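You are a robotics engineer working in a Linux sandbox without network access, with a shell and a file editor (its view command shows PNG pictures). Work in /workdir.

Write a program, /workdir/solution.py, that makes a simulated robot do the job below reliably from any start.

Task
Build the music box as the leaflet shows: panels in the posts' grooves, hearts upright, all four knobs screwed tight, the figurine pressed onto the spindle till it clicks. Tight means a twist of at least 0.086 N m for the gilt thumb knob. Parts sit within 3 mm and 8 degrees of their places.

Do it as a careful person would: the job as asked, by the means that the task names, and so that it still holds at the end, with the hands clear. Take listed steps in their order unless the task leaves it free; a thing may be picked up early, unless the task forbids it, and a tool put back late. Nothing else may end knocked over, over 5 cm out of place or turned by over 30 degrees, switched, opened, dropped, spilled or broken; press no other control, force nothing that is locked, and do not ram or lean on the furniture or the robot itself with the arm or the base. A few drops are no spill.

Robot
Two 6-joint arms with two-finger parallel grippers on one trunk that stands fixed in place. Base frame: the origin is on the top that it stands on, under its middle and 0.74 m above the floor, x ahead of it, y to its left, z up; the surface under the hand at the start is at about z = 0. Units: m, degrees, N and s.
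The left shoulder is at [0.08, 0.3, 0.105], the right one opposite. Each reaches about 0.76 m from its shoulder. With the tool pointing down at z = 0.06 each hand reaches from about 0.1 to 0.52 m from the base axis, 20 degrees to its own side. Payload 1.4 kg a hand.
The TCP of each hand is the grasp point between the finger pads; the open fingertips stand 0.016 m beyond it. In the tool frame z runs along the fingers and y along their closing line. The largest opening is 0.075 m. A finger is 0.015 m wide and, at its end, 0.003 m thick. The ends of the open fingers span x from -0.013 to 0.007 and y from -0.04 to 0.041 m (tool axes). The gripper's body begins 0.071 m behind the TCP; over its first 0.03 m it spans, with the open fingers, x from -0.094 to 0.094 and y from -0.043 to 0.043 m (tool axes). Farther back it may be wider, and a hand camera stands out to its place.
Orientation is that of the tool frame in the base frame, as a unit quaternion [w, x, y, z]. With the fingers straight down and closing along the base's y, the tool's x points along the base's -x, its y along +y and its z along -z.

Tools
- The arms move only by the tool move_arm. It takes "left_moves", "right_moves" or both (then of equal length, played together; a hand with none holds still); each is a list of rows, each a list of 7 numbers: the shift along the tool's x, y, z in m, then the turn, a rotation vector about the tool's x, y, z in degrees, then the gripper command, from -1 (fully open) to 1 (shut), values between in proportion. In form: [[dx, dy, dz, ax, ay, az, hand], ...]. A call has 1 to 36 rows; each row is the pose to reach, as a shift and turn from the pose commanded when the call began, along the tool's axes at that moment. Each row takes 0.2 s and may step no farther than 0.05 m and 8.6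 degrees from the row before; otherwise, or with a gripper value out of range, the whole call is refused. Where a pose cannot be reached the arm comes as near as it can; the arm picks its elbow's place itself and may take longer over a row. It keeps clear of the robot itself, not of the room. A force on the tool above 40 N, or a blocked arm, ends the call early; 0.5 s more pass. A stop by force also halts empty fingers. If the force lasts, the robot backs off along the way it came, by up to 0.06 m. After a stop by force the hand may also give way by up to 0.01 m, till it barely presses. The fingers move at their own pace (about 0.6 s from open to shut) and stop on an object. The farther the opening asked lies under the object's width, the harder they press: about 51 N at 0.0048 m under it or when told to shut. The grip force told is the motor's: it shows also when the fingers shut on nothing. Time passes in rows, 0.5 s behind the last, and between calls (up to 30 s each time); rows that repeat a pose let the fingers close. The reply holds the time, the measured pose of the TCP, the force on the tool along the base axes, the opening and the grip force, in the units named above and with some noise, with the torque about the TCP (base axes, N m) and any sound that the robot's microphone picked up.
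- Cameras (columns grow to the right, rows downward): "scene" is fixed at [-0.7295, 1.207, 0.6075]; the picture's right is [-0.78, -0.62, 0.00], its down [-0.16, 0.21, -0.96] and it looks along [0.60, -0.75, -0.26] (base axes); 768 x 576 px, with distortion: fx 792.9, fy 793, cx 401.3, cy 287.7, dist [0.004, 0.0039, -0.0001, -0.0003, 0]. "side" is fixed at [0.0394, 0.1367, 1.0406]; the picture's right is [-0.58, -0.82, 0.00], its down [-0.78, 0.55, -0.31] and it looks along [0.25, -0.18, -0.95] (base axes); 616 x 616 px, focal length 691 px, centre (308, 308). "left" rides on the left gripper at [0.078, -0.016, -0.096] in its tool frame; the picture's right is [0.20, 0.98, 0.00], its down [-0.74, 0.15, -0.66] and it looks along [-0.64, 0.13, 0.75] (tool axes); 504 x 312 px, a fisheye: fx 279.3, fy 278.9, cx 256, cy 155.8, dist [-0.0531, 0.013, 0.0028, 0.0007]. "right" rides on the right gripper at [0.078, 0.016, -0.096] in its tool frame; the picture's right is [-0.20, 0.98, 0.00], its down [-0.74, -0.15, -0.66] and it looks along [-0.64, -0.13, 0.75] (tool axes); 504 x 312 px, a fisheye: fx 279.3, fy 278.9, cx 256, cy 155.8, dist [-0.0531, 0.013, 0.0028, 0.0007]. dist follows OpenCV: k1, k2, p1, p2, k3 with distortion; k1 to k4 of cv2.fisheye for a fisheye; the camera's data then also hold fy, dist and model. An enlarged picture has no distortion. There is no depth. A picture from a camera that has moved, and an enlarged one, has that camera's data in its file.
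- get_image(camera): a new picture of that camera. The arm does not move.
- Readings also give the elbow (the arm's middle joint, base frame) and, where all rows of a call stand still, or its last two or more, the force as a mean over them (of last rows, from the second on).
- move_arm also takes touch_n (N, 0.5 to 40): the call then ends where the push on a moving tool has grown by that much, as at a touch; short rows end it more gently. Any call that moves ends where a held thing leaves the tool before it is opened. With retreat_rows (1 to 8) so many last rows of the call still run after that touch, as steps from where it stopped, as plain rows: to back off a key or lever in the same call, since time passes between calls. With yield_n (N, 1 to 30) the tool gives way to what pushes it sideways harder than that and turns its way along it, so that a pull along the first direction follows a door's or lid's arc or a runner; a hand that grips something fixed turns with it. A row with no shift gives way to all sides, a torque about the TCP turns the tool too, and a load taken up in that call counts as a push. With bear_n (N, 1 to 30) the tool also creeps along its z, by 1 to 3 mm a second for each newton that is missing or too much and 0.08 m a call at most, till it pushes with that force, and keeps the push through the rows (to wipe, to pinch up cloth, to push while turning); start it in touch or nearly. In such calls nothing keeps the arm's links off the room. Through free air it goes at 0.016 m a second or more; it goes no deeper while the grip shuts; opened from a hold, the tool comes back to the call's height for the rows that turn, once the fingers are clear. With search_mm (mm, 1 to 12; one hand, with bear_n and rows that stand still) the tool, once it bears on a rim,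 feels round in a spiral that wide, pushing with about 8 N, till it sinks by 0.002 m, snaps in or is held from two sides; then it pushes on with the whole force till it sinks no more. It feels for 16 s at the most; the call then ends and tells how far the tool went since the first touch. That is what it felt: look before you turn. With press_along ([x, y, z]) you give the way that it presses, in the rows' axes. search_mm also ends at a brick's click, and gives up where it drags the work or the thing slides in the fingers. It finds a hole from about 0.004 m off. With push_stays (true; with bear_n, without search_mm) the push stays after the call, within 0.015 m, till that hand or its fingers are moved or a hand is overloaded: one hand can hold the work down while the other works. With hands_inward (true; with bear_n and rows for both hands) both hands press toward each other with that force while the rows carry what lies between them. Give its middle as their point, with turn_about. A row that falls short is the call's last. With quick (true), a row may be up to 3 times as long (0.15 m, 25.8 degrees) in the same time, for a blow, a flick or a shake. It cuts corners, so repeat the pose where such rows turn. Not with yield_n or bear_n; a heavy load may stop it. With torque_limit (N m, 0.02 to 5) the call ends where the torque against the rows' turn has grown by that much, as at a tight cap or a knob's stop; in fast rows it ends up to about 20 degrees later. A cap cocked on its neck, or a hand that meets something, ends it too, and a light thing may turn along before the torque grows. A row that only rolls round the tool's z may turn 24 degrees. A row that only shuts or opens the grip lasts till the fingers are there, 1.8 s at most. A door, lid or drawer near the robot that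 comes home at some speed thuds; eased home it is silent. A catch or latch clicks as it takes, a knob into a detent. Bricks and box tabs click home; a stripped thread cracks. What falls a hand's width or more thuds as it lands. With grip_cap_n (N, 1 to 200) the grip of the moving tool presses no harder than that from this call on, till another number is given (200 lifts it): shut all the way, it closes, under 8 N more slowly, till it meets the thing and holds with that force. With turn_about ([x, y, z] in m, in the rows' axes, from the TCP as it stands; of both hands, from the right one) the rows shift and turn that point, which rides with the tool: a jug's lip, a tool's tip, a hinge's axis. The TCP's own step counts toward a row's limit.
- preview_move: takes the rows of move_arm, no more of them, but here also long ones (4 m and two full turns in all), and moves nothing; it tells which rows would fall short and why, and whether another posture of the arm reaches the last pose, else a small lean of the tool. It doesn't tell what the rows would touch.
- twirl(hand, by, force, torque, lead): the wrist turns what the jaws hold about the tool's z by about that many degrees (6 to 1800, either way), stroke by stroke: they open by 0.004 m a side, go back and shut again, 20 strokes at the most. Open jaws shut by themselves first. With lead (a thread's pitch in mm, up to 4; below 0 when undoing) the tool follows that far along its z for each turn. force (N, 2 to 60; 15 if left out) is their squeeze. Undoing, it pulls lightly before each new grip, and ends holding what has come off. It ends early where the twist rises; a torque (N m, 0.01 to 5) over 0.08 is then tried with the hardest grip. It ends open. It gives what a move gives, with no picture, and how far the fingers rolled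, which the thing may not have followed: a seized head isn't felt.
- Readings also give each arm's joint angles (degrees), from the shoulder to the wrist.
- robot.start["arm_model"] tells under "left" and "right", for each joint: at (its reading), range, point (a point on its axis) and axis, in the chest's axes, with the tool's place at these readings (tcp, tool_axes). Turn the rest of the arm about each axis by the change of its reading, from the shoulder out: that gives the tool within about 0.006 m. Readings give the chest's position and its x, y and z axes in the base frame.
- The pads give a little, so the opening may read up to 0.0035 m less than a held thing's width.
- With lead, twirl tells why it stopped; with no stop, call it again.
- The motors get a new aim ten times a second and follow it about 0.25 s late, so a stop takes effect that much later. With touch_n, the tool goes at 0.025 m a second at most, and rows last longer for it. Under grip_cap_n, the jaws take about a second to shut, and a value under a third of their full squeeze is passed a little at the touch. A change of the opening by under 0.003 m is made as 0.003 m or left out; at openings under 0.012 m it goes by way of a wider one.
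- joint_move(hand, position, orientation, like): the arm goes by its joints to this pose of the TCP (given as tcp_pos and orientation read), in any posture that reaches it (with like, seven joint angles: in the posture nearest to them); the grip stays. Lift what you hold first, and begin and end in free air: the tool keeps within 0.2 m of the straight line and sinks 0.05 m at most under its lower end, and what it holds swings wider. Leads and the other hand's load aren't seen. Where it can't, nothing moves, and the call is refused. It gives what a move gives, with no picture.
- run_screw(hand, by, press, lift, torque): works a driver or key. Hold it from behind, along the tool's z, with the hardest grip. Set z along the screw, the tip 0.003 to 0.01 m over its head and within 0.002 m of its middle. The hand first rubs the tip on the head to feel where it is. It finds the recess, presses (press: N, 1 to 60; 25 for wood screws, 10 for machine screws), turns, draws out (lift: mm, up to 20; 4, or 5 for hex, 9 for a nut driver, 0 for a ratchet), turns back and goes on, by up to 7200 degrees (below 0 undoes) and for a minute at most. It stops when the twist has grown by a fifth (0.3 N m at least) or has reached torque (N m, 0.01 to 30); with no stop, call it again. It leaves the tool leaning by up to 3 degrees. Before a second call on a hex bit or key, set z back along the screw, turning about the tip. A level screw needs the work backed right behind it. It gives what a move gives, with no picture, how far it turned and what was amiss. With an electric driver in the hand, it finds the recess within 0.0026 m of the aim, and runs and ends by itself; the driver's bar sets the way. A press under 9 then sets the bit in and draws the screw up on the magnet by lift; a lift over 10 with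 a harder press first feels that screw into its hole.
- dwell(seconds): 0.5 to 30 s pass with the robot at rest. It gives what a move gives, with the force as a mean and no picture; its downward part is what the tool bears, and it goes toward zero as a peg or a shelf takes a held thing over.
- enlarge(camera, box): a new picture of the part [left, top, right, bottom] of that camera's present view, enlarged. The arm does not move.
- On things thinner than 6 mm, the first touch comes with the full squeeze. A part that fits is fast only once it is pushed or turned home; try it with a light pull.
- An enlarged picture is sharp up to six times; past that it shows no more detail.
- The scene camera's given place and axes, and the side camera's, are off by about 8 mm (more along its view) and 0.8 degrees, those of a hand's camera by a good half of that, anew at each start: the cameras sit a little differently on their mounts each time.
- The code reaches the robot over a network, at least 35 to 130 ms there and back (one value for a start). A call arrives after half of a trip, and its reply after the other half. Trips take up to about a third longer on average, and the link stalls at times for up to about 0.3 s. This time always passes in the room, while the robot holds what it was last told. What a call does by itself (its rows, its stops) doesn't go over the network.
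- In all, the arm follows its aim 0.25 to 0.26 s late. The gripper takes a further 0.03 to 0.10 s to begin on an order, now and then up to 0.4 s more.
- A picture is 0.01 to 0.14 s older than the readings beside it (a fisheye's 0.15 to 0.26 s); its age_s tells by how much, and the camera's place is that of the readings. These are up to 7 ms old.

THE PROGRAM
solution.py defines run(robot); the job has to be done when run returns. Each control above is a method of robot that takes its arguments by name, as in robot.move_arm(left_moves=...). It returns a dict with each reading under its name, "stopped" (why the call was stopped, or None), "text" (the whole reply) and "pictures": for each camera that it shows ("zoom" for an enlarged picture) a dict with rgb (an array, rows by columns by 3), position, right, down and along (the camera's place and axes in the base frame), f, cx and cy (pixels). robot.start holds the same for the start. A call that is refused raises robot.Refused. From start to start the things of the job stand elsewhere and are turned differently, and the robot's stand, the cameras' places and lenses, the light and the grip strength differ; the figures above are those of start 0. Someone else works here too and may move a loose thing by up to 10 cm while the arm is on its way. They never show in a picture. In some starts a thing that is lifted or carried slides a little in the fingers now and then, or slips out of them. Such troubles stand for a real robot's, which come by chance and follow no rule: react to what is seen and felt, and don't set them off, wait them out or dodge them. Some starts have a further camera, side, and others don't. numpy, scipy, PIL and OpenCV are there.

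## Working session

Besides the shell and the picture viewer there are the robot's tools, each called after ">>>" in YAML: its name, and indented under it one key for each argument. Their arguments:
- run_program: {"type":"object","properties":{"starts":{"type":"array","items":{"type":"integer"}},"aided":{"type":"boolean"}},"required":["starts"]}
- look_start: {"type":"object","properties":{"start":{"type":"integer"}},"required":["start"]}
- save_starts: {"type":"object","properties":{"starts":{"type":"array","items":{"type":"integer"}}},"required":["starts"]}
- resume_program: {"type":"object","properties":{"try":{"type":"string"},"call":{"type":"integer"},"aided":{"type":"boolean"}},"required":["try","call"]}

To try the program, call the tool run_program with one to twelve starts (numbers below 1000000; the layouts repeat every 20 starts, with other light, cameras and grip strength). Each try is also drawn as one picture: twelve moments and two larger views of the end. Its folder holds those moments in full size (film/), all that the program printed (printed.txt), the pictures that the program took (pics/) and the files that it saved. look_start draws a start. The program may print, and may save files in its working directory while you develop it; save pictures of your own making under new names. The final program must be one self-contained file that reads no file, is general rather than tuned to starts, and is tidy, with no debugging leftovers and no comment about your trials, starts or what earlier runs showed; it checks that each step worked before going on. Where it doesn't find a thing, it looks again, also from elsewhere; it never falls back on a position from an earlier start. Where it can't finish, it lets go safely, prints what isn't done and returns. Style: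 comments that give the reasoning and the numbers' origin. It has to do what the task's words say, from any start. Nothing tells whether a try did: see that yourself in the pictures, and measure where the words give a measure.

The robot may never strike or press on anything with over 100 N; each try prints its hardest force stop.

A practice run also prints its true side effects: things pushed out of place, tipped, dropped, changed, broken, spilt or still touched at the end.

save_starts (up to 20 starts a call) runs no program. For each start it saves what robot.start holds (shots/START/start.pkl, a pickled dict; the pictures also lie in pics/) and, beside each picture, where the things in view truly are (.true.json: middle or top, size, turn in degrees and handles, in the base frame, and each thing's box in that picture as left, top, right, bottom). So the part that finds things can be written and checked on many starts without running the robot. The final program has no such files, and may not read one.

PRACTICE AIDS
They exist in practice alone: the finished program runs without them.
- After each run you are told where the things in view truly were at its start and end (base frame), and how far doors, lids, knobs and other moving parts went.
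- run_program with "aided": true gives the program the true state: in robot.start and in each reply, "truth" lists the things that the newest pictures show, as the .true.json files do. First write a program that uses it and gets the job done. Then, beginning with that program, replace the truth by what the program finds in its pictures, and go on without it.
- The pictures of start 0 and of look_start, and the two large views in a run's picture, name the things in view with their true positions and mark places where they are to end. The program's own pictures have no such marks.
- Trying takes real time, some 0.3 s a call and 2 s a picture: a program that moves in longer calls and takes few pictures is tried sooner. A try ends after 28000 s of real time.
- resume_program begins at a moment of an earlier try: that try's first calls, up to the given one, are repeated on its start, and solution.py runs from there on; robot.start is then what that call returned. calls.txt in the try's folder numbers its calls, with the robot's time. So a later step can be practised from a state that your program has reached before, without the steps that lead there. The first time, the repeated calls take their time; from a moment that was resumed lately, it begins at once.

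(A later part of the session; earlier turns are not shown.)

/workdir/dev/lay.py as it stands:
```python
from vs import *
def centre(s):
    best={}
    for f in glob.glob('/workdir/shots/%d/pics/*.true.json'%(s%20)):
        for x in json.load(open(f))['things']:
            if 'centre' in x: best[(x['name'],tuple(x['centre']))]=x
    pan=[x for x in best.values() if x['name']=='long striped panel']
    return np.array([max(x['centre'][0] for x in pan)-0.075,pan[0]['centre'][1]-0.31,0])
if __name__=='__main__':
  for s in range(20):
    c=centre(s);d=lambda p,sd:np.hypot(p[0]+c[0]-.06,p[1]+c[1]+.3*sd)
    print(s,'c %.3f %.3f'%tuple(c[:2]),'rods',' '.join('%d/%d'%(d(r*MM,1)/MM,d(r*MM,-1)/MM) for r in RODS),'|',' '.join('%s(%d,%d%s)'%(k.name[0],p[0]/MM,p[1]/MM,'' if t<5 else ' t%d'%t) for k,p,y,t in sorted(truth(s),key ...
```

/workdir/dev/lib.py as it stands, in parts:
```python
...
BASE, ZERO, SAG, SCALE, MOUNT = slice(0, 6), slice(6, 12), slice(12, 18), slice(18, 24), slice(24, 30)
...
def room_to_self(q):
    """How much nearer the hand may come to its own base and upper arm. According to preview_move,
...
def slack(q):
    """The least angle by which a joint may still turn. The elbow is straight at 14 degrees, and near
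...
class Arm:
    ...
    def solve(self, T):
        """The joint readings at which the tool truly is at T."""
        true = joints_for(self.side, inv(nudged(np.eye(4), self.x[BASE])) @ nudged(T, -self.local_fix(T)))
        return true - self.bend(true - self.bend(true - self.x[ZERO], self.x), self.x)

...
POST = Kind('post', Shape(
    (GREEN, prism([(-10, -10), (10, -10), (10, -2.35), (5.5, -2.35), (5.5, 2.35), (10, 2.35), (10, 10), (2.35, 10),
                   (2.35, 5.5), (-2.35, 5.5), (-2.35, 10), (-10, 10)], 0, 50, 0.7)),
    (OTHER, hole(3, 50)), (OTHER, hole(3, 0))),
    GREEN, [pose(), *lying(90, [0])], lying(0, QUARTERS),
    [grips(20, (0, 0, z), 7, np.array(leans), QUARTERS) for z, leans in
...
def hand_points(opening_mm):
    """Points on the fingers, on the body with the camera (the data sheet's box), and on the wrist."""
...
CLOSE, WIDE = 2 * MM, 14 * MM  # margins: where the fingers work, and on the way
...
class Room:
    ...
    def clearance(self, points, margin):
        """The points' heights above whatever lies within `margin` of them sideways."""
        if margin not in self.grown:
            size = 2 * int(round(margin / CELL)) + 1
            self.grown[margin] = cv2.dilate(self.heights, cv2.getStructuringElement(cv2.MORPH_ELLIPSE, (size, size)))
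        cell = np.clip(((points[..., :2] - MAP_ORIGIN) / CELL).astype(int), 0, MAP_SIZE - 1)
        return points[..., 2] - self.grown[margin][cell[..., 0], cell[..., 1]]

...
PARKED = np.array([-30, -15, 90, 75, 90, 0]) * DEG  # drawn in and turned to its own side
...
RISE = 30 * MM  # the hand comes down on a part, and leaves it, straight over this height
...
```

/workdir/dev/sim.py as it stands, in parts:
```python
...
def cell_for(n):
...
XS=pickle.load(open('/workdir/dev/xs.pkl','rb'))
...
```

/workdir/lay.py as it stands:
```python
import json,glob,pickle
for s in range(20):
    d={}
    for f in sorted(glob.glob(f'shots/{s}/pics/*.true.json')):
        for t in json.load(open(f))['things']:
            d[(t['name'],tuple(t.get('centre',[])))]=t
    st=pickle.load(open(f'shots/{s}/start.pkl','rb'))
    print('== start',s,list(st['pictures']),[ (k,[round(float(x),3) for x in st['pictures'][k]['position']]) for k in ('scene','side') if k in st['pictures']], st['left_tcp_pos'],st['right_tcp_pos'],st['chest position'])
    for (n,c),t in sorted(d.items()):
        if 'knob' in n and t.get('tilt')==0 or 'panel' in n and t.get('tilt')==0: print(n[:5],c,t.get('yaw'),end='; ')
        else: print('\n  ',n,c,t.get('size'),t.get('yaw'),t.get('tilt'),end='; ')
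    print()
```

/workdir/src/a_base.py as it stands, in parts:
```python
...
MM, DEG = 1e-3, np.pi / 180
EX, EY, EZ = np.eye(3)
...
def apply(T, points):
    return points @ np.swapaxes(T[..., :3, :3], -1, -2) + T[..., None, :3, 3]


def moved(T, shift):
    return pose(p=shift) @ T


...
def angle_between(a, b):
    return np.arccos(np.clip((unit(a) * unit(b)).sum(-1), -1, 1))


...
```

```bash
cd /workdir; cat src/j_hand.py
```

```text
# ---------------------------------------------------------------------------------------------
# Handling one part with one arm.

HOVER = 3 * MM
THREAD_PITCH = 0.8 * MM  # M5
# The pads slip on a knob at about 0.005 N m for each newton of the cap on the grip. A stop on torque
# is good to about 0.06 N m, so a limit of 0.16 proves the 0.086 N m that count as tight.
LIGHT_GRIP, FIRM_GRIP, TWIST = 20, 35, 0.16


class Handling:
    def __init__(self, cell, arm, part):
        self.cell, self.arm, self.part, self.kind = cell, cell.use(arm), part, part.kind
        self.shape = part.kind.shape

    def look(self, margin=8 * MM):
        """A close picture of the part, with the things that may hide it there."""
        view = self.arm.look(self.part.middle, self.shape.radius + margin)
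        near = [(shape, T) for shape, T in self.cell.things([self.part])
                if norm(apply(T, shape.middle[None])[0] - self.part.middle) < shape.radius + 0.12]
        return [(view, [fingers_in(view), *near])]

    def move(self, T, speed, **options):
        self.arm.go(self.arm.line(T, speed), **options)

    def raised(self, T, height):
        """The tool pose T lifted by the height, or by as much of it as the arm can reach."""
        poses = moved(T, np.linspace(0, height, 20)[:, None] * EZ)
        return poses[np.argmin(np.r_[True, slack(self.arm.solve(poses[1:])) > 0.5 * DEG, False]) - 1]

    def over(self, T):
        """The pose above T at which the fingertips are clear of the part's top."""
        top = apply(self.part.T, self.shape.corners)[:, 2].max()
        return self.raised(T, max(RISE, top + 22 * MM - T[2, 3]))

    def widest(self, T, width):
        """The opening for a tool at T that leaves the most room both inside and outside the jaws."""
        room = self.cell.room(self.arm, [self.part], self.part.middle)
        for jaw_gap in np.array([14, 11, 8, 6, 4, 3, 2]) * MM:
            opening = min(width + 2 * jaw_gap, FULL_OPENING)
            if room.clearance(apply(T, hand_points(round(opening / MM))), min(jaw_gap, 6 * MM)).min() > 0:
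                break
        return opening

    def spot(self):
        """Measures the loose part from where the hand is."""
        part = self.part
        turns = self.kind.lookalikes if self.kind in (POST, MOVEMENT) else [pose()]
        score, T = best_fit(self.kind, part.T, self.look(25 * MM), 2.5, turns)
        DEV.log('spot', self.kind.name, '%.2f' % score, gap(part.T, T) / spread(MM, DEG))  # DEV
        if score < (DOUBTFUL if norm(T[:3, 3] - part.T[:3, 3]) < 2.5 * MM else LIKELY):
            raise Lost(f'the {self.kind.name} is not seen where it was')
        part.T = T

    def pick(self, grip, width):
        """Takes the part, unless it turns out to lie so differently that it needs a new plan."""
        arm, part = self.arm, self.part
        arm.opening = self.widest(part.T @ grip, width)
        self.cell.travel(arm, [arm.solve(self.over(part.T @ grip))], self.cell.room(arm, near=part.middle))
        before = part.T
        self.spot()
        if self.kind.round:
            part.T = nudged(before, np.r_[part.T[:3, 3] - before[:3, 3], np.cross(before[:3, 2], part.T[:3, 2])])
        change = gap(before, part.T)
        if norm(change[3:]) < 12 * DEG and norm(change[:3]) < 8 * MM:
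            self.grasp(grip, width)
            if part.stand is not None:
                self.cell.stands.append(part.stand)
                part.stand = None
            self.lift()

    def lift(self):
        """Straight up: clear of the board, or in the box clear of the rods."""
        T = self.arm.tool()
        in_box = (abs(T[:2, 3]) < (0.07, 0.08)).all()
        lowest = apply(T, self.cell.outline(self.arm))[:, 2].min()
        self.move(self.raised(T, max(RISE, in_box * (SPINDLE_TOP * MM + 6 * MM - lowest))), 0.05)

    def grasp(self, grip, width):
        """Comes straight down on the part and closes the jaws."""
        arm, part, opening = self.arm, self.part, self.arm.opening
        T = part.T @ grip
        above = moved(T, EZ * (arm.tool()[2, 3] - T[2, 3]))
        room = (opening - width) / 2
        arm.settle(above, 16 * MM * EZ, room / 4, 3 * DEG, 5 * MM, tries=4)
        self.move(T, 0.04)
        arm.settle(T, 8 * MM * EZ, 1.2 * MM, 2 * DEG, 1.5 * MM, tries=3)
        arm.fingers(0)
        DEV.log('closed', '%.1f of %.1f' % (arm.width / MM, width / MM), arm.reply[arm.name + '_gripper_force'])  # DEV
        if abs(arm.width - width) > min(5 * MM, 0.8 * width):
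            self.let_go(opening)
            raise Lost(f'the fingers missed the {self.kind.name}')
        # The jaws have centred the part and squared it to their faces; it still stands at its height.
        tool = arm.tool()
        slip = gap(inv(tool) @ part.T, inv(grip))
        held = nudged(inv(tool) @ part.T, slip * (0, 1, 0, 1, 0, 1))
        arm.held, arm.gripped = (part, inv(held)), arm.width
        part.T = tool @ held
        covariance = np.linalg.inv(np.linalg.inv(in_axes(tool, (1.5, 1, 1.5), (1, 2, 1.5)))
                                   + np.diag([0, 0, (0.3 * MM) ** -2, 0, 0, 0]))
        self.feel(covariance)

    def feel(self, covariance=None):
        """Measures how the part lies in the hand. It can slide only along the jaws' faces."""
        arm, part = self.arm, self.part
        if not arm.holds():
            raise Lost(f'the {self.kind.name} slipped out')
        part.T = arm.tool() @ inv(arm.held[1])
        views = self.look()
        tool = views[0][0].tool
        expected = tool @ inv(arm.held[1])
        if covariance is None:
            covariance = in_axes(tool, (0.8, 0.2, 0.8), (0.4, 2, 0.4))
        score, T, _ = confirm(self.kind, expected, views, covariance, 3 * MM)
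        if score < SURE:
            down = unit(tool[2, :3] * (-1, 0, -1))
            slid = [tool @ spin(1, angle, 10 * MM * EZ + slide * down) @ pose(p=-10 * MM * EZ) @ inv(arm.held[1])
                    for angle in every(15, 45) * DEG for slide in (0, 5 * MM, 10 * MM)]
            others = [confirm(self.kind, T, views, in_axes(tool, (3, 0.2, 3), (0.4, 8, 0.4)), 4 * MM)[:2] for T in slid]
            score, T = max([(score + 0.08, T), *others], key=lambda result: result[0])
            DEV.log('wide', '%.2f' % max(s for s, _ in others))  # DEV
        change = gap(inv(tool) @ expected, inv(tool) @ T)
        DEV.log('feel %.2f' % score, change / spread(MM, DEG))  # DEV
        arm.held, part.T = (part, inv(T) @ tool), T
        if norm(change[:3]) > 5 * MM or norm(change[3:]) > 7 * DEG:
            raise Trouble(f'the {self.kind.name} has shifted in the fingers')

    def let_go(self, opening):
        """Opens the jaws and leaves straight up."""
        arm = self.arm
        if arm.held:
            self.part.T = arm.tool() @ inv(arm.held[1])
        arm.relax()
        arm.fingers(opening)
        arm.held = None
        self.move(self.over(arm.tool()), 0.06)

    def bring(self, T, height):
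        """Carries the part to this height above the pose T."""
        arm = self.arm
        self.cell.travel(arm, [arm.solve(self.raised(T @ arm.held[1], height))],
                         self.cell.room(arm, near=self.part.middle))

    def put_down(self, T):
        arm = self.arm
        self.bring(T, RISE)
        self.feel()
        self.move(moved(T, HOVER * EZ) @ arm.held[1], 0.04)
        self.move(moved(T, -1.5 * MM * EZ) @ arm.held[1], 0.012, learn=0)
        self.let_go(self.widest(arm.tool(), arm.gripped + 1 * MM))
        # A part that was let go at a tilt drops flat about its lowest point.
        flat, corners = laid_flat(self.kind, self.part.T), apply(self.part.T, self.shape.corners)
        self.part.T = moved(flat, (corners - apply(flat, self.shape.corners))[corners[:, 2].argmin()] * (1, 1, 0))

    def put_aside(self):
        """Puts the part down on any free spot that suits the present grip."""
        places = resting_places(self.part, self.cell.room(self.arm), self.cell.rng)[0]
        cost = grip_costs(self.arm, places, self.arm.held[1][None], RISE, 3 * DEG)[:, 0]
        if not np.isfinite(cost).any():
            raise Trouble(f'there is no place to put the {self.kind.name} down')
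        self.put_down(places[cost.argmin()])

    # ----- fitting a part in

    def height(self):
        return (self.arm.tool() @ inv(self.arm.held[1]))[2, 3]

    def wiggle(self, q, radius):
        """Rows about the posture q that lead the part's foot over a figure of loops and twist it
        to and fro. The moving joints lose their friction, so chamfers can guide the part."""
        arm = self.arm
        frames = arm.frames(q)
        J = jacobian(arm.side, frames, apply(frames[6], inv(arm.held[1])[None, :3, 3])[0])
        phases = np.arange(1, 17)[:, None] / 16 * 2 * np.pi * (2, 3, 1)
        wrist = np.sin(phases) * radius * (1, 1, 0.5 / self.shape.radius) @ np.linalg.inv(J[3:, [0, 1, 5]])
        rows = np.tile(q, (len(wrist), 1))
        rows[:, 3:] += wrist
        rows[:, 1] -= wrist @ J[3:, 2] / J[1, 2]  # the shoulder keeps the height
        return rows

    def push(self, rows):
        stopped = self.arm.follow(rows, rest=1, learn=0)
        if stopped:
            raise Trouble(f'the {self.kind.name} is blocked: {stopped}')

    def engage(self, T, entry, depth):
        """Lowers the part, aimed at the pose T, till it is that deep in its guide."""
        arm = self.arm
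        point = inv(arm.held[1])[:3, 3]
        touch = arm.solve(moved(T, (entry - T[2, 3]) * EZ) @ arm.held[1])
        # The shoulder is about level with the box, so it alone lowers the tool almost straight,
        # while friction holds the other joints where they were set.
        frames = arm.frames(touch)
        per_metre = np.eye(6)[1] / jacobian(arm.side, frames, apply(frames[6], point[None])[0])[1, 2]
        hover = arm.tool(touch + HOVER * per_metre)
        self.move(hover, 0.03)
        arm.settle(hover, point, 0.45 * MM)
        # The arm gives about 0.5 N for each millimetre that it is kept from going.
        pressed = arm.link + (entry - 6 * MM - self.height()) * per_metre
        self.push(np.linspace(arm.link, pressed, 5)[1:])
        for radius in (1.5 * MM, 2.5 * MM, 4 * MM, None):
            DEV.log('engage: sank %.1f' % ((entry - self.height()) / MM), 'off', arm.miss(T @ arm.held[1], point)[[0, 1, 3, 4, 5]] / spread(MM, DEG)[1:], arm.force)  # DEV
            # Far off its aim or well above the entry, it has met something else than its guide.
            if norm(arm.miss(T @ arm.held[1], point)[:2]) > 6 * MM or self.height() > entry + 4 * MM:
                break
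            if self.height() < entry - depth:
                return True
            if radius:
                self.push(self.wiggle(pressed, radius))
        return False

    def sink(self, T):
        """Slides the part down its guide to the pose T, in steps too short to build up force.
        Where it catches on a step, it is wiggled under a light push."""
        arm, stuck = self.arm, 0
        while stuck < 5:
            before = self.height() - T[2, 3]
            step = min(6 * MM if stuck else 14 * MM, before + 4 * MM)
            rows = arm.line(moved(T, (before - step) * EZ) @ arm.held[1], 0.025)
            self.push(np.vstack([rows, self.wiggle(rows[-1], (0.3 + 1.2 * stuck) * MM)]) if stuck else rows)
            left = self.height() - T[2, 3]
            DEV.log('sink: %d left %.1f' % (stuck, left / MM), arm.force)  # DEV
            if left < 0.7 * MM:
                return True
            stuck = 0 if before - left > 0.5 * step + 0.5 * MM else stuck + 1
        return False

    def aim(self, seat, view):
        """The pose for the part, from where the picture shows the things that guide it."""
        cell, hiding = self.cell, [fingers_in(view), *view.carried]
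        cell.plinth = cell.fit_plinth([view], 0.3 * MM)
        DEV.log('plinth', gap(pose(), cell.plinth) / spread(MM, DEG))  # DEV
        T = seat.nearest(cell.plinth, self.part.T)
        if self.kind in IN_STAND:
            posts = sorted((p for p in cell.parts if p.kind is POST and p.seat), key=lambda p: norm(p.middle - T[:3, 3]))[:2]
            grooves = []
            for post in posts:
                post.T = fit(POST.shape, post.seat.nearest(cell.plinth, post.T), [(view, hiding + cell.things([post]))],
                             in_axes(np.eye(3), (0.4, 0.4, 0.05), (0.2, 0.2, 1.5)), 1.5 * MM)[0]
                both = apply(post.T, np.array([[5.5, 0, 25], [0, 5.5, 25]]) * MM)
                grooves.append(apply(inv(T), both)[norm(both - T[:3, 3]).argmin()])
            (x0, y0, _), (x1, y1, _) = grooves
            DEV.log('grooves', np.array(grooves)[:, :2].ravel() / MM)  # DEV
            T = T @ spin(2, (y1 - y0) / (x1 - x0), ((x0 + x1) / 2, (y0 + y1) / 2, 0))
        return T

    def set_in(self, seat, depth):
        """Brings the part over its seat and into its guide. Gives the pose that it was aimed at."""
        arm = self.arm
        for _ in range(6):
            self.feel()
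            T = self.aim(seat, arm.look())
            if self.engage(T, seat.entry, depth):
                return T
            self.move(self.raised(T @ arm.held[1], seat.rise), 0.03)
        raise Trouble(f'the {self.kind.name} does not go in')

    def seen_at(self, T, views, starts):
        """Measures the released part near its pose T. Its guide fixes it sideways, so one picture
        tells its height."""
        fits = [confirm(self.kind, start, views, in_axes(np.eye(3), (0.5, 0.5, 2), (1, 1, 6)), 2.5 * MM) for start in starts]
        score, found, _ = max(fits, key=lambda result: result[0])
        DEV.log('seen %.2f' % score, gap(T, found) / spread(MM, DEG))  # DEV
        return found if score > DOUBTFUL else None

    def is_seated(self, T, felt):
        """Looks whether the released part sits at T: from where the hand is, and from another side
        too unless the arm felt it go home and the first look agrees."""
        part, views = self.part, self.look(25 * MM)
        turns = spin(2, np.array([0, 15, -15, 30, -30, 45] if self.kind is POST else [0]) * DEG)
        starts = [moved(T, rise * EZ) @ turn for turn in turns for rise in (0, 3 * MM, part.T[2, 3] - T[2, 3])]

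        def home(found):
            rises = (apply(found, self.shape.corners) - apply(T, self.shape.corners))[:, 2]
            return rises.mean() < 1.3 * MM and rises.max() < 2 * MM and (self.kind.round or abs(gap(T, found)[5]) < 5 * DEG)

        found = self.seen_at(T, views, starts[:3]) if felt else None
        if found is None or not home(found):
            self.cell.go_and_look(self.arm, part.middle, 0.17, [views[0][0].eye], 45 * DEG)
            found = self.seen_at(T, views + self.look(25 * MM), starts)
        if found is None:
            raise Lost(f'the {self.kind.name} is not seen in its place')
        part.T = found
        return home(found)

    def insert(self, T, seat):
        arm, part = self.arm, self.part
        if T[2, 2] < 0:  # a post may go in either way up, but heights are those of a part's foot
            flip = self.kind.twins[1]
            T, part.T, arm.held = T @ flip, part.T @ flip, (part, inv(flip) @ arm.held[1])
        self.bring(T, seat.rise)
        arm.heard = ''
        T = self.set_in(seat, {KNOB: 2 * MM, FIGURINE: 1.5 * MM}.get(self.kind, 2.5 * MM))
        self.drive_home(T, seat, arm.held[1], arm.gripped)

    def drive_home(self, T, seat, grip, width):
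        """Takes a part that is in its guide down to the pose T, lets go and checks it."""
        arm, part = self.arm, self.part
        for _ in range(3):
            if not arm.held:
                if self.kind in (KNOB, FIGURINE):
                    part.T = pose(T[:3, :3], part.T[:3, 3])
                arm.opening = self.widest(part.T @ grip, width + 1 * MM)
                self.cell.travel(arm, [arm.solve(self.over(part.T @ grip))], self.cell.room(arm, near=part.middle))
                self.grasp(grip, width)
            felt = {KNOB: self.screw, FIGURINE: self.press}.get(self.kind, self.sink)(T)
            self.let_go(self.widest(arm.tool(), width + 1 * MM))
            # A knob's twist and the figurine's click cannot be seen; they must have been felt.
            if self.is_seated(T, felt) and (felt or self.kind not in (KNOB, FIGURINE)):
                part.seat, seat.part = seat, part
                return
        raise Trouble(f'the {self.kind.name} does not go home')

    # ----- the knobs and the figurine

    def stroke(self, T, start, end, speed, **options):
        """Turns the hand about the knob's axis, from one angle to another from the pose T."""
        arm = self.arm
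        angles = start + (end - start) * eased_shares(abs(end - start) / speed)
        return arm.follow(arm.solve(T @ spin(2, angles) @ arm.held[1]), learn=0, **options)

    def screw(self, T):
        """Runs the knob down with a light grip, which slips once it bears, then tightens it.
        Tells whether the twist was felt."""
        arm, part = self.arm, self.part
        angles = np.arange(-240, 241, 2) * DEG
        blocked = angles[(slack(arm.solve(T @ spin(2, angles) @ arm.held[1])) < 5 * DEG) & (abs(angles) > 3 * DEG)]
        first, last = blocked[blocked > 0].min(), blocked[blocked < 0].max()
        DEV.log('span', first / DEG, last / DEG, 'height', self.height() / MM)  # DEV
        # The first stroke starts the thread. It is slow, and pushes with about 1.5 N.
        if self.stroke(moved(T, (self.height() - T[2, 3] - 3 * MM) * EZ), 0, last, 40 * DEG):
            raise Trouble('the knob is blocked')
        arm.held = part, KNOB.grips[norm(gap(KNOB.grips, arm.held[1])[:, 3:]).argmin()]
        at, level = last, moved(T, 1.5 * MM * EZ)

        def regrip(angle, cap):
            arm.fingers(34 * MM, cap)
            self.stroke(level, at, angle, 90 * DEG, quick=True)
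            arm.settle(level @ spin(2, angle) @ arm.held[1], 11 * MM * EZ, 2 * MM, 3 * DEG, 2 * MM, tries=3)
            arm.fingers(0, cap)
            if not arm.holds():
                raise Lost('the knob has come off its rod')

        high = 5 * MM
        for _ in range(4):
            for _ in range(int(np.ceil(high / THREAD_PITCH * 2 * np.pi / (first - last)))):
                regrip(first, LIGHT_GRIP)
                self.stroke(moved(level, -2.5 * MM * EZ), first, last, 80 * DEG, quick=True)
            arm.fingers(44 * MM, LIGHT_GRIP)
            part.T = moved(T, 2 * MM * EZ)
            found = self.seen_at(T, self.look(), [moved(T, rise * EZ) for rise in (0, 2.5 * MM, 5 * MM)])
            if found is None:
                raise Lost('the knob is not seen on its rod')
            high = found[2, 3] - T[2, 3]
            if high < 0.9 * MM:
                break
        else:
            return False
        middle = (first + last) / 2
        for _ in range(8):
            regrip(middle + 50 * DEG, HARDEST)
            stopped = self.stroke(T, middle + 50 * DEG, middle - 50 * DEG, 30 * DEG, torque_limit=TWIST)
            at = gap(T, arm.tool() @ inv(arm.held[1]))[5]
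            at = middle + (at - middle + np.pi) % (2 * np.pi) - np.pi
            DEV.log('tighten', (middle + 50 * DEG - at) / DEG, stopped, arm.reply[arm.name + '_ft_torque'])  # DEV
            if stopped and 'torque' in stopped:
                # After such a stop the arm may pull back a little. A last stroke, with a grip that
                # slips at the same twist, makes sure that the knob is left tight.
                regrip(middle + 20 * DEG, FIRM_GRIP)
                self.stroke(T, middle + 20 * DEG, middle - 20 * DEG, 25 * DEG)
                DEV.log('last', arm.reply[arm.name + '_ft_torque'], arm.reply[arm.name + '_gripper_force'])  # DEV
                arm.fingers(34 * MM)
                return True
        return False

    def bear_down(self, T, forces):
        """Pushes the part down, harder and harder, and tells whether it has clicked. Each joint
        leads by just its share of the force, so that the push stays straight."""
        arm = self.arm
        for force in forces:
            if 'snap' in arm.heard or 'click' in arm.heard:
                break
            frames = arm.frames(arm.link)
            J = jacobian(arm.side, frames, apply(frames[6], inv(arm.held[1])[None, :3, 3])[0])
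            upright = arm.solve(moved(T, (self.height() - T[2, 3]) * EZ) @ arm.held[1])
            aim = upright + arm.lead(upright, -np.sign(J[:, 2]) * (0, 1, 1, 0, 0, 0)) - force * J[:, 2] / STIFFNESS
            if arm.send([*np.linspace(arm.aim, aim, 5)[1:], aim, aim]):
                break
            DEV.log('press', force, 'left %.1f' % ((self.height() - T[2, 3]) / MM), arm.force, arm.miss(T @ arm.held[1], inv(arm.held[1])[:3, 3]) / spread(MM, DEG))  # DEV
        return 'snap' in arm.heard or 'click' in arm.heard

    def press(self, T):
        """Presses the figurine onto its spindle. The pads slide on its base at about 20 N; for more
        than that, the fingertips stand on the base's rim, on both sides of the skirt."""
        arm, part = self.arm, self.part
        if self.bear_down(T, (5, 9, 13, 16, 19)):
            return True
        part.T = moved(T, 1.5 * MM * EZ)
        arm.relax()
        arm.fingers(52 * MM)
        grip = moved(FIGURINE.grips[norm(gap(FIGURINE.grips, arm.held[1])[:, 3:]).argmin()], 11 * MM * EZ)
        arm.held = part, grip
        self.move(part.T @ grip, 0.03)
        arm.settle(part.T @ grip, 16 * MM * EZ, 1 * MM, 2 * DEG, tries=3)
        arm.fingers(0, LIGHT_GRIP / 2)
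        arm.gripped = arm.width
        DEV.log('skirt', arm.width / MM)  # DEV
        # No snap takes more than about 25 N; one that is silent under 32 N was home already.
        return self.bear_down(T, (10, 16, 21, 25, 29, 33)) or arm.force[2] > 30
```

```bash
cd /workdir; cat src/g_find.py src/k_job.py src/z_dev.py
```

```text
# ---------------------------------------------------------------------------------------------
# Finding parts: colour proposes poses, and edges fix and confirm them.

SURE, LIKELY, DOUBTFUL = 0.45, 0.36, 0.25  # a well seen part scores 0.45 to 0.7, lookalikes in the clutter less


def tints(view):
    """Per pixel, how well it suits each colour. Colours are taken relative to the board's blue,
    which removes the camera's cast; `rosy` does not change between warm and cool light."""
    if view.tints is None:
        r, g, b = np.moveaxis(np.log(view.soft + 2) - view.board_colour, -1, 0)
        yellow = g - b
        rosy = r - g - yellow / 2

        def over(x, limit, ramp):
            return np.clip((x - limit) / ramp + 0.5, 0, 1)

        # Shadows are lit by the wooden table, so cream and green turn yellower where they are dark.
        shade = np.clip(0.3 - g, 0, 1)
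        warm = over(yellow, 0.14, 0.1)
        view.tints = warm * 0.25 + 0.75 * np.float32([
            over(-rosy, -0.045, 0.05) * over(yellow, 0.22, 0.1) * over(0.15 * shade - yellow, -0.62, 0.2),
            over(-rosy, -0.09, 0.06) * over(yellow, 0.55, 0.25),
            over(rosy, 0.04, 0.04) * over(-rosy, -0.2, 0.06) * warm * over(0.2 * shade - yellow, -0.31, 0.1)
            * over(g, -0.6, 0.4),
            over(rosy, 0.19, 0.08), over(rosy, 0.72, 0.25), over(-g, 0.45, 0.6),
            0.3 + 0.7 * warm * over(g, -0.6, 0.6)])
    return view.tints


def fingers_in(view):
    return finger_shape(round(view.width / MM)), view.tool


def clear_of_fingers(view):
    if view.clear is None:
        shape, T = fingers_in(view)
        view.clear = np.ones(view.blue.shape, np.float32)
        for quad in view.project(apply(T, shape.quads)):
            cv2.fillConvexPoly(view.clear, np.int32(np.clip(quad, -4000, 4000)), 0)
    return view.clear


def nearness(view, points):
    """A view's say about points: it falls off with their distance."""
    return np.clip((0.42 - norm(points - view.eye)) / 0.15, 0, 1)


def colour_score(shape, T, views, count=70):
    """Per pose, the share of the shape's facing surface that shows its colour."""
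    points, normals = apply(T, shape.skin[:count]), shape.skin_normal[:count] @ np.swapaxes(T[..., :3, :3], -1, -2)
    good = total = 0
    for view, others in views:
        uv = view.project(points)
        weight = np.maximum((unit(view.eye - points) * normals).sum(-1), 0) * nearness(view, points)
        weight = weight * sample(clear_of_fingers(view), uv)
        if others:
            weight = weight * unhidden(view, points, others)
        for colour in set(shape.skin_colour[:count]):
            mine = shape.skin_colour[:count] == colour
            good = good + (weight[..., mine] * sample(tints(view)[colour], uv[..., mine, :])).sum(-1)
        total = total + weight.sum(-1)
    return good / (total + 0.015 * count)


def spill(shape, T, views, colour):
    """Per pose, how much of a colour shows just outside the shape's outline."""
    k = shape.outer
    R = np.swapaxes(T[..., :3, :3], -1, -2)
    points, left, right = apply(T, shape.edge[k]), shape.left[k] @ R, shape.right[k] @ R
    seen = total = 0
    for view, _ in views:
        ray = unit(view.eye - points)
        out = unit(np.cross(ray, shape.run[k] @ R))
        uv = view.project(points + out * np.sign((out * (left + right)).sum(-1, keepdims=True)) * 0.12 * shape.radius)
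        weight = ((ray * left).sum(-1) * (ray * right).sum(-1) < 0) * sample(clear_of_fingers(view), uv)
        seen, total = seen + (weight * sample(tints(view)[colour], uv)).sum(-1), total + weight.sum(-1)
    return seen / (total + 1)


def showing(views, point, things, most=4):
    """The views that show a point best, each with the things that may hide it."""
    def merit(view):
        uv = view.project(point + 12 * MM * np.vstack([np.eye(3), -np.eye(3)]))
        return sample(clear_of_fingers(view), uv).mean() * nearness(view, point) * view.f / norm(point - view.eye)

    close = [(shape, T) for shape, T in things if norm(apply(T, shape.middle[None])[0] - point) < shape.radius + 0.15]
    return [(view, [fingers_in(view), *close]) for view in sorted(views, key=merit)[::-1][:most] if merit(view) > 0]


def confirm(kind, T, views, doubt, reach=None, prior=None):
    """Fits a pose and scores it by edges and colour together, from 0 to 1."""
    T, covariance, edges = fit(kind.shape, T, views, doubt, reach, prior)
    own = [(view, [(kind.shape, T), *others]) for view, others in views]
    return edges * colour_score(kind.shape, T, own, 200), T, covariance


def laid_flat(kind, T):
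    """The pose nearest to T in which the part rests flat on the board or table."""
    middle = apply(T, kind.shape.middle[None])[0]
    R = rot(np.cross(T[:3, :3] @ kind.nearest_rest(T)[2, :3], EZ)) @ T[:3, :3]
    return moved(kind.grounded(pose(R)), np.r_[middle[:2], ground(middle)])


def best_fit(kind, T, views, doubt, turns):
    """Fits a loose part that is within `doubt` mm of T: resting flat, as most do, and free to lean.
    It also tries the turns that change its looks only a little: they tell its grooves or front."""
    flat, results = laid_flat(kind, T), []
    if norm(apply(flat, kind.shape.corners) - apply(T, kind.shape.corners)).max() < 9 * MM:
        covariance = in_axes(np.eye(3), (doubt, doubt, 0.4), (0.7, 0.7, 3 * doubt))
        score, found, _ = confirm(kind, flat, views, covariance)
        results.append((score + 0.04, found, covariance))
    covariance = in_axes(np.eye(3), [doubt] * 3, [3 * doubt] * 3)
    results.append((*confirm(kind, T, views, covariance)[:2], covariance))
    _, T, covariance = max(results, key=lambda result: result[0])
    results = [confirm(kind, T @ turn, views, covariance, 1.5 * MM)[:2] for turn in turns]
    score, T = max(results, key=lambda result: result[0] + 0.02 * (result is results[0]))
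    # One picture leaves the distance in doubt, but nothing lies below the table.
    corners = apply(T, kind.shape.corners)
    return score, moved(T, max(ground(corners).min() - corners[:, 2].min() - 1 * MM, 0) * EZ)


def spots(kind, views, things, around, radius):
    """Places, the likeliest first, where the views agree on a patch of a kind's colour."""
    step = 4 * MM
    x, y = np.meshgrid(np.arange(-0.32, 0.24, step), np.arange(-0.66, 0.52, step), indexing='ij')
    size = np.sort(np.ptp(kind.telling, axis=0))[1]
    places = np.stack([x, y, ground(np.stack([x, y], -1))], -1)
    votes = 0
    for height in {round(apply(R, kind.telling)[:, 2].mean(), 3) for R in kind.rests}:
        points = places + height * EZ
        good = total = 0
        for view in views:
            uv = view.project(points)
            weight = nearness(view, points) * sample(clear_of_fingers(view), uv)
            good, total = good + weight * np.maximum(sample(tints(view)[kind.colour], uv) - 0.25, 0), total + weight
        agreed = good / (total + 0.2)
        patch, surround = (cv2.GaussianBlur(agreed, (0, 0), k * size / step) for k in (0.2, 0.8))
        votes = np.maximum(votes, patch - surround)
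    votes *= np.hypot(x - around[0], y - around[1]) < radius
    votes *= (x < LEAFLET_FOOT) | (abs(y) > LEAFLET_HALF + 0.04)
    while votes.max() > 0.04:
        best = np.unravel_index(votes.argmax(), votes.shape)
        spot = places[best] + 0.015 * EZ
        if not covered(spot, things):
            yield spot
        votes *= np.hypot(x - x[best], y - y[best]) > 0.7 * size


def guesses(kind, spot, views, room, rng):
    """Per way of resting, the poses near a spot that suit the colours best. A random search that
    lets each pose down on what lies under it, so parts may also lean on an edge."""
    shape, size = kind.shape, np.ptp(kind.telling, axis=0).max() / 2
    touch = np.vstack([shape.corners[::len(shape.corners) // 60 + 1], shape.skin[:60]])
    views = [(view, []) for view, _ in views[:3]]
    upright = [R for R in kind.rests if R[2, 2] > 0.9]
    for rests in (upright, [R for R in kind.rests if R[2, 2] <= 0.9]):
        if not rests:
            continue
        T = spin(2, rng.uniform(-np.pi, np.pi, 500), spot) @ np.array(rests)[rng.integers(len(rests), size=500)]
        T = moved(T, rng.normal(0, 0.5 * size, (500, 3)))
        for scale in (1, 0.6, 0.4, 0.25, 0.15):
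            T = moved(T, -room.clearance(apply(T, touch), 0).min(1)[:, None] * EZ)
            astray = norm(apply(T, kind.telling).mean(1)[:, :2] - spot[:2]) > size + 6 * MM
            best = T[np.argsort(astray + 0.5 * spill(shape, T, views, kind.colour) - colour_score(shape, T, views))[:25]]
            T = np.repeat(best, 10, 0)
            step = rng.normal(size=(250, 6)) * spread(0.4 * size, 25 * DEG) * scale
            step[:, 3:5] *= (rng.random((250, 1)) < 0.3) * (rests is not upright)
            step[::10] = 0
            T = nudged(T @ pose(p=shape.middle), step) @ pose(p=-shape.middle)
        yield best[0]
        apart = norm(apply(best, shape.corners[::7]) - apply(best[0], shape.corners[::7])).max(1)
        if len(kind.lookalikes) > 1 or kind.colour == RED:
            yield best[np.argmax(apart > 0.5 * shape.radius)]


def covered(point, things):
    """Whether a point lies in the box of a known part, which then is what was seen there."""
    return any((abs(apply(inv(T), point[None]) - shape.middle) < np.ptp(shape.corners, axis=0) / 2 + 2 * MM).all()
               for shape, T in things if shape not in (PLINTH, STAND))


def search(family, count, views, things, room, rng, around=(0, 0), radius=1.0):
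    """Up to `count` parts that are not among the things yet, as (score, pose, kind). The kinds of
    a family look so much alike that only the last fit tells them apart."""
    things, sure, unsure, first = list(things), [], [], family[0]

    def new(T):
        afloat = abs(room.clearance(apply(T, first.shape.corners), 0).min()) > 12 * MM
        return not afloat and not covered(apply(T, first.shape.middle[None])[0], things)

    # The guesses are random, so the likeliest spots that are left get further chances.
    rounds = [itertools.islice(spots(first, views, things, around, radius), n) for n in (2 * count + 24, 6, 4, 4, 3, 3)]
    for spot in itertools.chain(*rounds):
        seen = showing(views, spot, things)
        rough = [confirm(first, T, seen, np.diag(spread(3 * MM, 12 * DEG) ** 2), 0.2 * first.shape.radius)
                 for T in guesses(first, spot, seen, room, rng) if new(T) and colour_score(first.shape, T, seen) > 0.45]
        if rough:
            T = max(rough, key=lambda result: result[0])[1]
            seen = showing(views, apply(T, first.shape.middle[None])[0], things)
            found = score, T, kind = max(((*best_fit(kind, T, seen, 2, kind.lookalikes), kind) for kind in family),
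                                         key=lambda result: result[0])
            if score > SURE and new(T):
                sure.append(found)
                things.append((kind.shape, T))
            elif score > DOUBTFUL:
                unsure.append(found)
        if len(sure) == count:
            break
    for score, T, kind in sorted(unsure, key=lambda result: -result[0]):
        if len(sure) < count and new(T):
            sure.append((score, T, kind))
            things.append((kind.shape, T))
    return sure

def seats_in_order():
    """The leaflet's steps. A post's grooves face its neighbours; the movement's dark block is on the right."""
    corners = list(zip(RODS, (180, 90, 0, 270)))
    return [[Seat(MOVEMENT, (0, 0, FLOOR), [-90], PIN_TOP)],
            [Seat(POST, (*at, POST_FOOT), [yaw], ROD_TOP) for at, yaw in corners],
            [Seat(LONG_PANEL, (x, 0, FLOOR), [90], DECK_FOOT) for x in (36, -36)],
            [Seat(SHORT_PANEL, (0, y, FLOOR), [0], DECK_FOOT) for y in (48, -48)],
            [Seat(DECK, (0, 0, DECK_FOOT), [90], SPINDLE_TOP)],
            [Seat(KNOB, (*at, DECK_FOOT + 5), every(15), ROD_TOP) for at in RODS],
            [Seat(FIGURINE, (0, 0, DECK_FOOT + 16.5), [90, -90], SPINDLE_TOP)]]


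class Job:
    def __init__(self, robot):
        self.cell, self.steps = Cell(robot), seats_in_order()
        self.part = self.busy = None  # the part in work, and its handling while an arm is at it
        self.troubles = Trouble, robot.Refused, np.linalg.LinAlgError

    def begun(self, part):
        return [seat for seats in self.steps for seat in seats if seat.may_hold(part)]

    def advance(self, seats):
        """Takes one part a step nearer to one of these seats."""
        cell = self.cell
        if not self.busy:
            parts = cell.loose(seats[0].kind)
            if not parts:
                raise Trouble(f'no {seats[0].kind.name} is to be found')
            self.part = part = min(parts, key=lambda part: (not self.begun(part), part.setbacks))
            part.setbacks += 1
            arm, grip, width, T, seat = plan(cell, part, self.begun(part) or seats)
            self.busy = Handling(cell, arm, part)
            if self.begun(part):
                self.busy.drive_home(T, seat, grip, width)
            else:
                self.busy.pick(grip, width)
            part.setbacks -= 1
        if self.busy.arm.held:
            *_, T, seat = plan(cell, self.part, seats, self.busy.arm)
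            if seat:
                self.busy.insert(T, seat)
            else:
                self.busy.put_down(T)
        self.busy = None

    def recover(self, trouble, seats):
        """Gets the hand clear, and seeks its part if that has been lost."""
        handling, part, lost = self.busy, self.part, isinstance(trouble, Lost)
        if handling:
            arm = handling.arm
            arm.relax()
            if arm.held:
                part.T = arm.tool() @ inv(arm.held[1])
                lost = lost or not arm.holds()
                if lost or self.begun(part):
                    arm.held = None
                    arm.fingers(min(arm.gripped + 10 * MM, FULL_OPENING))
            self.busy = handling if arm.held else None
            with contextlib.suppress(Trouble):
                handling.lift()
        if lost:
            self.cell.find_again(part, seats)

    def fill(self, seats):
        """One step of the leaflet."""
        failures = 0
        for _ in range(12 + 8 * len(seats)):
            free = [seat for seat in seats if not seat.part]
            if not free or failures > 5 + len(seats):
                break
            DEV.save(self.cell, self.steps) if not self.busy else None  # DEV
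            try:
                self.advance(free)
            except self.troubles as trouble:
                print('Setback:', trouble)
                DEV.log('!! trouble', repr(trouble))  # DEV
                failures += 1
                with contextlib.suppress(*self.troubles):
                    self.recover(trouble, free)
        return all(seat.part for seat in seats)

    def finish(self):
        """Puts down what is still held and draws both arms in."""
        for arm in self.cell.arms:
            with contextlib.suppress(*self.troubles):
                if arm.held:
                    Handling(self.cell, arm, arm.held[0]).put_aside()
            with contextlib.suppress(*self.troubles):
                self.cell.park(arm)


def run(robot):
    DEV.on, robot = True, Counted(robot)  # DEV
    job = Job(robot)
    with contextlib.suppress(*job.troubles):
        job.cell.take_stock()
    # A later step would shut in what an earlier one has left undone, so the job ends there.
    done = all(job.fill(seats) for seats in job.steps)
    job.finish()
    undone = [seat.kind.name for seats in job.steps for seat in seats if not seat.part]
    print('The music box is built.' if done else 'Not built in: ' + ', '.join(undone))
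import pickle, time  # DEV
np.set_printoptions(precision=1, suppress=True, linewidth=200)  # DEV
class Dev:  # DEV
    views = []  # DEV
    on = False  # DEV
    def saw(self, view, expected):  # DEV
        d = gap(expected, view.T)  # DEV
        view.n = len(self.views)  # DEV
        self.views.append(dict(f=view.f, cx=view.centre[0] + .5, cy=view.centre[1] + .5, T=view.T, tool=view.tool, width=view.width, hand=view.hand.name, located=view.information is not None, link=view.hand.link.copy(), x=view.hand.x.copy(), mount=view.hand.camera_on_tool(), surprise=d, board=view.board_colour, held=[(view.hand.held[0].kind.name, T) for s, T in view.carried]))  # DEV
        if self.on: pickle.dump(self.views, open('views.pkl', 'wb'))  # DEV
    def log(self, *a):  # DEV
        if self.on: print('[%d]' % (len(self.views) - 1), *a, file=open('log.txt', 'a'))  # DEV
DEV = Dev()  # DEV
def _lead(arm, way, path):  # DEV
    if DEV.on: print(arm.name, int(bool(arm.held)), *['%.2f' % v for v in np.r_[way, (arm.aim - arm.motor) / DEG, arm.motor / DEG, (path[-1] - path[-2]) / DEG, arm.bias / DEG, arm.lead(arm.link, way) / DEG]], file=open('lead.txt', 'a'))  # DEV
DEV.lead = _lead  # DEV
class Counted:  # DEV
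    def __init__(self, robot, n=0): self.r, self.n, self.start, self.Refused = robot, n, robot.start, robot.Refused  # DEV
    def __getattr__(self, name):  # DEV
        def call(**k):  # DEV
            out = getattr(self.r, name)(**k); self.n += 1; return out  # DEV
        return call  # DEV
def _save(c, groups):  # DEV
    seats = [s for g in groups for s in g]  # DEV
    d = dict(arms=[{k: v for k, v in a.__dict__.items() if k not in ('robot', 'held')} for a in c.arms], parts=[(p.kind.name, p.T, seats.index(p.seat) if p.seat else None, p.stand) for p in c.parts], held=[a.held and (c.parts.index(a.held[0]), a.held[1]) for a in c.arms], stands=c.stands, plinth=c.plinth, start=c.robot.start)  # DEV
    pickle.dump(d, open('state%d.pkl' % c.robot.n, 'wb')); DEV.log('state', c.robot.n)  # DEV
def _load(robot, groups, run, n):  # DEV
    d = pickle.load(open('/workdir/runs/%s/state%d.pkl' % (run, n), 'rb')); robot = Counted(robot, n); robot.start = d['start']  # DEV
    c = Cell(robot); c.stands, c.plinth, c.surveyed = d['stands'], d['plinth'], True; seats = [s for g in groups for s in g]  # DEV
    for name, T, s, *st in d['parts']:  # DEV
        p = Part({k.name: k for k in NEEDED}[name], T); c.parts.append(p); p.stand = st[0] if st else None  # DEV
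        if s is not None: p.seat = seats[s]; seats[s].part = p  # DEV
    for a, e, h in zip(c.arms, d['arms'], d['held']): a.__dict__.update(e); a.heard = ''; a.held = h and (c.parts[h[0]], h[1])  # DEV
    return c  # DEV
DEV.save, DEV.load = _save, _load  # DEV
```

```bash
cd /workdir/dev; cat > d105.py <<'E'
from sim import *
n=int(sys.argv[1]);c=cell_for(n%20);rng=np.random.default_rng(n)
for a in c.arms:
    x=XS[rng.integers(len(XS))].copy();x[:3]+=a.x[:3];a.x=x
    if n>=100: off=rng.choice([-6,6]);a.x[0]+=4*MM*(off-a.x[ZERO][3]/DEG);a.x[9]=off*DEG
    a.link=PARKED.copy();print(a.name,a.x[:3]/MM,a.x[3:12]/DEG)
for part in c.parts:
  if part.kind is POST and abs(part.T[2,2])<.9:
    print(part.T[:3,3]/MM,part.T[:3,2],part.middle/MM)
    k=part.kind
    for a in c.arms:
        T=part.T@k.grips
        lean=angle_between(T[:,:3,2],-EZ)/DEG
        lev=abs(T[:,2,1])<.42
        q=a.solve(T);q2=a.solve(moved(T,RISE*EZ))
        room=c.room(a,[part],part.middle,PARKED)
        cl=room.clearance(apply(T,hand_points(32)),CLOSE).min(1)
        for i in np.flatnonzero(lev&(lean<60)):
            print(a.name,i,'lean %.0f'%lean[i],q[i]/DEG,'slack %.1f %.1f self %.0f cl %.0f'%(slack(q[i])/DEG,slack(q2[i])/DEG,room_to_self(q[i])/MM,cl[i]/MM))
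E
python3 d105.py 105
```

```text
right [-258.8 -231.    -1.6] [ 0.  -1.1 -0.1  0.   0.7  0.2  6.   0.4 -1.8]
left [-261.2  369.6   -1.9] [-0.1 -0.7 -0.3  0.   0.2 -0.8  6.  -2.  -3.3]
[-184.1   95.4   10. ] [-1.   0.1  0. ] [-209.   98.   10.]
right 17 lean 10 [ 94.9  19.3 107.4  48.2  98.4 -77. ] slack 39.8 33.3 self 187 cl -973
right 18 lean 20 [ 99.5  22.8 106.2  49.5 107.9 -71.7] slack 38.5 32.2 self 192 cl -979
right 19 lean 30 [103.4  27.5 104.2  51.9 116.9 -66.2] slack 36.1 30.0 self 175 cl -986
right 20 lean 40 [106.5  33.3 101.4  55.7 125.2 -60. ] slack 32.3 26.6 self 157 cl -994
right 21 lean 50 [109.   40.1  97.9  61.1 132.9 -52.8] slack 26.9 21.6 self 136 cl -1013
right 22 lean 60 [110.6  47.8  93.3  68.8 139.8 -44. ] slack 19.2 14.6 self 111 cl -1033
right 62 lean 60 [104.   33.5  97.7  71.7 143.4 126.9] slack -8.9 -8.7 self 119 cl -1033
right 63 lean 50 [100.2  26.7 101.8  62.5 136.2 115.6] slack 2.4 2.5 self 134 cl -1013
right 64 lean 40 [ 95.8  21.7 104.8  56.2 127.8 106.7] slack 11.3 11.4 self 147 cl -991
right 65 lean 30 [ 90.8  18.4 106.7  52.  118.5  99.5] slack 18.5 18.6 self 157 cl -970
right 66 lean 20 [ 85.5  16.6 107.7  49.5 108.7  93.3] slack 24.7 24.8 self 166 cl -950
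right 67 lean 10 [ 80.1  16.5 107.9  48.2  98.6  87.7] slack 30.3 30.4 self 174 cl -930
right 70 lean 0 [ 88.4  17.  108.2  47.9  88.6 -83.7] slack 34.3 33.5 self 178 cl -958
right 75 lean 0 [ 73.4  18.1 107.   48.2  88.6  81. ] slack 37.0 33.2 self 184 cl -913
right 104 lean 60 [  58.8   38.9   91.2   80.8   37.1 -132.2] slack -14.2 -14.3 self 108 cl -51
right 105 lean 50 [  62.2   31.4   96.4   70.2   43.2 -120.5] slack -2.5 -2.6 self 126 cl -31
right 106 lean 40 [  66.3   25.4  100.6   62.2   50.8 -111. ] slack 7.0 6.9 self 140 cl -9
right 107 lean 30 [  71.    20.9  103.8   56.3   59.3 -103.2] slack 14.8 14.7 self 151 cl 1
right 108 lean 20 [ 76.1  18.  106.1  52.2  68.7 -96.5] slack 21.5 21.4 self 161 cl -900
right 109 lean 10 [ 81.5  16.6 107.6  49.5  78.5 -90.6] slack 27.4 27.3 self 169 cl -927
right 127 lean 10 [ 67.1  21.7 104.8  50.   79.   74.5] slack 38.0 31.6 self 193 cl -903
right 128 lean 20 [ 62.9  26.1 102.3  52.7  70.   69.2] slack 35.3 29.1 self 187 cl -890
right 129 lean 30 [59.4 31.5 99.2 56.5 61.6 63.5] slack 31.5 25.5 self 169 cl -4
right 130 lean 40 [56.6 37.9 95.5 61.7 53.9 57.2] slack 26.3 20.7 self 149 cl -12
right 131 lean 50 [54.5 45.2 90.9 68.5 46.9 49.7] slack 19.5 14.4 self 126 cl -31
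left 17 lean 10 [ 95.9   4.2 127.2  42.5 101.3 -86.6] slack 31.4 31.3 self 112 cl -973
left 18 lean 20 [101.8   6.8 128.2  41.  111.2 -80.3] slack 37.7 37.6 self 117 cl -979
left 19 lean 30 [107.   11.2 128.4  40.6 120.6 -73.9] slack 44.1 40.1 self 121 cl -986
left 20 lean 40 [111.3  17.2 127.6  41.7 129.6 -66.9] slack 46.3 39.3 self 125 cl -994
left 21 lean 50 [114.6  24.6 125.7  44.4 137.8 -59.1] slack 40.2 36.9 self 117 cl -1013
left 22 lean 60 [116.8  33.2 122.7  49.6 145.3 -49.7] slack 32.7 32.3 self 99 cl -1033
left 62 lean 60 [107.9  15.6 124.9  53.2 149.1 116. ] slack 2.0 2.1 self 92 cl -1033
left 63 lean 50 [102.8   9.  126.8  46.4 140.7 104. ] slack 14.0 14.1 self 103 cl -1013
left 64 lean 40 [ 97.    4.7 127.3  42.9 131.2  94.8] slack 23.2 23.3 self 114 cl -991
left 65 lean 30 [ 90.6   2.7 126.6  41.5 121.1  87.3] slack 30.7 30.8 self 125 cl -970
left 66 lean 20 [ 84.    2.8 125.1  41.7 110.9  80.8] slack 37.2 37.3 self 135 cl -950
left 67 lean 10 [ 77.7   4.8 122.9  43.1 100.9  74.9] slack 43.1 37.7 self 145 cl -930
left 70 lean 0 [ 87.5   3.8 125.2  45.   91.3 -95. ] slack 23.0 22.9 self 106 cl -948
left 75 lean 0 [ 70.2   9.2 119.1  45.7  91.4  67.7] slack 42.3 35.3 self 160 cl -913
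left 104 lean 60 [  55.9   37.7   96.8   88.9   50.1 -146.3] slack -28.3 -28.3 self 71 cl -51
left 105 lean 50 [  59.1   29.2  102.6   78.7   53.7 -136.3] slack -18.3 -18.4 self 83 cl -31
left 106 lean 40 [  63.    21.5  108.1   69.6   58.8 -127. ] slack -9.0 -9.1 self 91 cl -9
left 107 lean 30 [  67.7   14.9  113.2   61.6   65.3 -118.5] slack -0.5 -0.6 self 97 cl 1
left 108 lean 20 [  73.2    9.6  117.7   54.9   73.  -110.7] slack 7.3 7.2 self 101 cl -900
left 109 lean 10 [  79.2    6.   121.6   49.4   81.8 -103.6] slack 14.4 14.4 self 104 cl -927
left 127 lean 10 [ 63.8  15.4 114.2  50.   83.   60.8] slack 38.0 31.3 self 154 cl -903
left 128 lean 20 [ 59.7  21.8 109.7  55.   75.5  55.4] slack 33.0 26.5 self 144 cl -885
left 129 lean 30 [ 56.5  28.9 104.9  61.   68.8  49.6] slack 27.0 21.0 self 131 cl -4
left 130 lean 40 [53.9 36.6 99.7 67.8 63.  43.5] slack 20.2 14.6 self 115 cl -12
left 131 lean 50 [52.1 44.8 94.2 75.5 58.1 36.8] slack 12.5 7.4 self 96 cl -31
```

```bash
cd /workdir/dev; A=1 python3 sim.py 105 | cut -c1-200; ls ../shots/5/pics ../shots/5 | head -30; python3 - <<'E'
from PIL import Image
import glob
f=[x for x in glob.glob('/workdir/shots/5/**/*scene.png',recursive=True)][0]
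im=Image.open(f);print(f,im.size)
im.resize((1152,864),Image.LANCZOS).save('/workdir/v/s5.png')
E
```

```text
105: |m R14>14 |p R9>9 |p R9>9 |p R9>9 |p FAIL |l L14>14 |l L22>22 |s L14>14 |s R37>37 |d R7>7 |k R14>14 |k R14>14 |k R14>14 |k R14>14 |f R0>0 R40>44 R7>7 8s
../shots/5:
pics
start.pkl

../shots/5/pics:
000_left.json
000_left.png
000_left.true.json
000_right.json
000_right.png
000_right.true.json
000_scene.json
000_scene.png
000_scene.true.json
000_side.json
000_side.png
000_side.true.json
/workdir/shots/5/pics/000_scene.png (768, 576)
```

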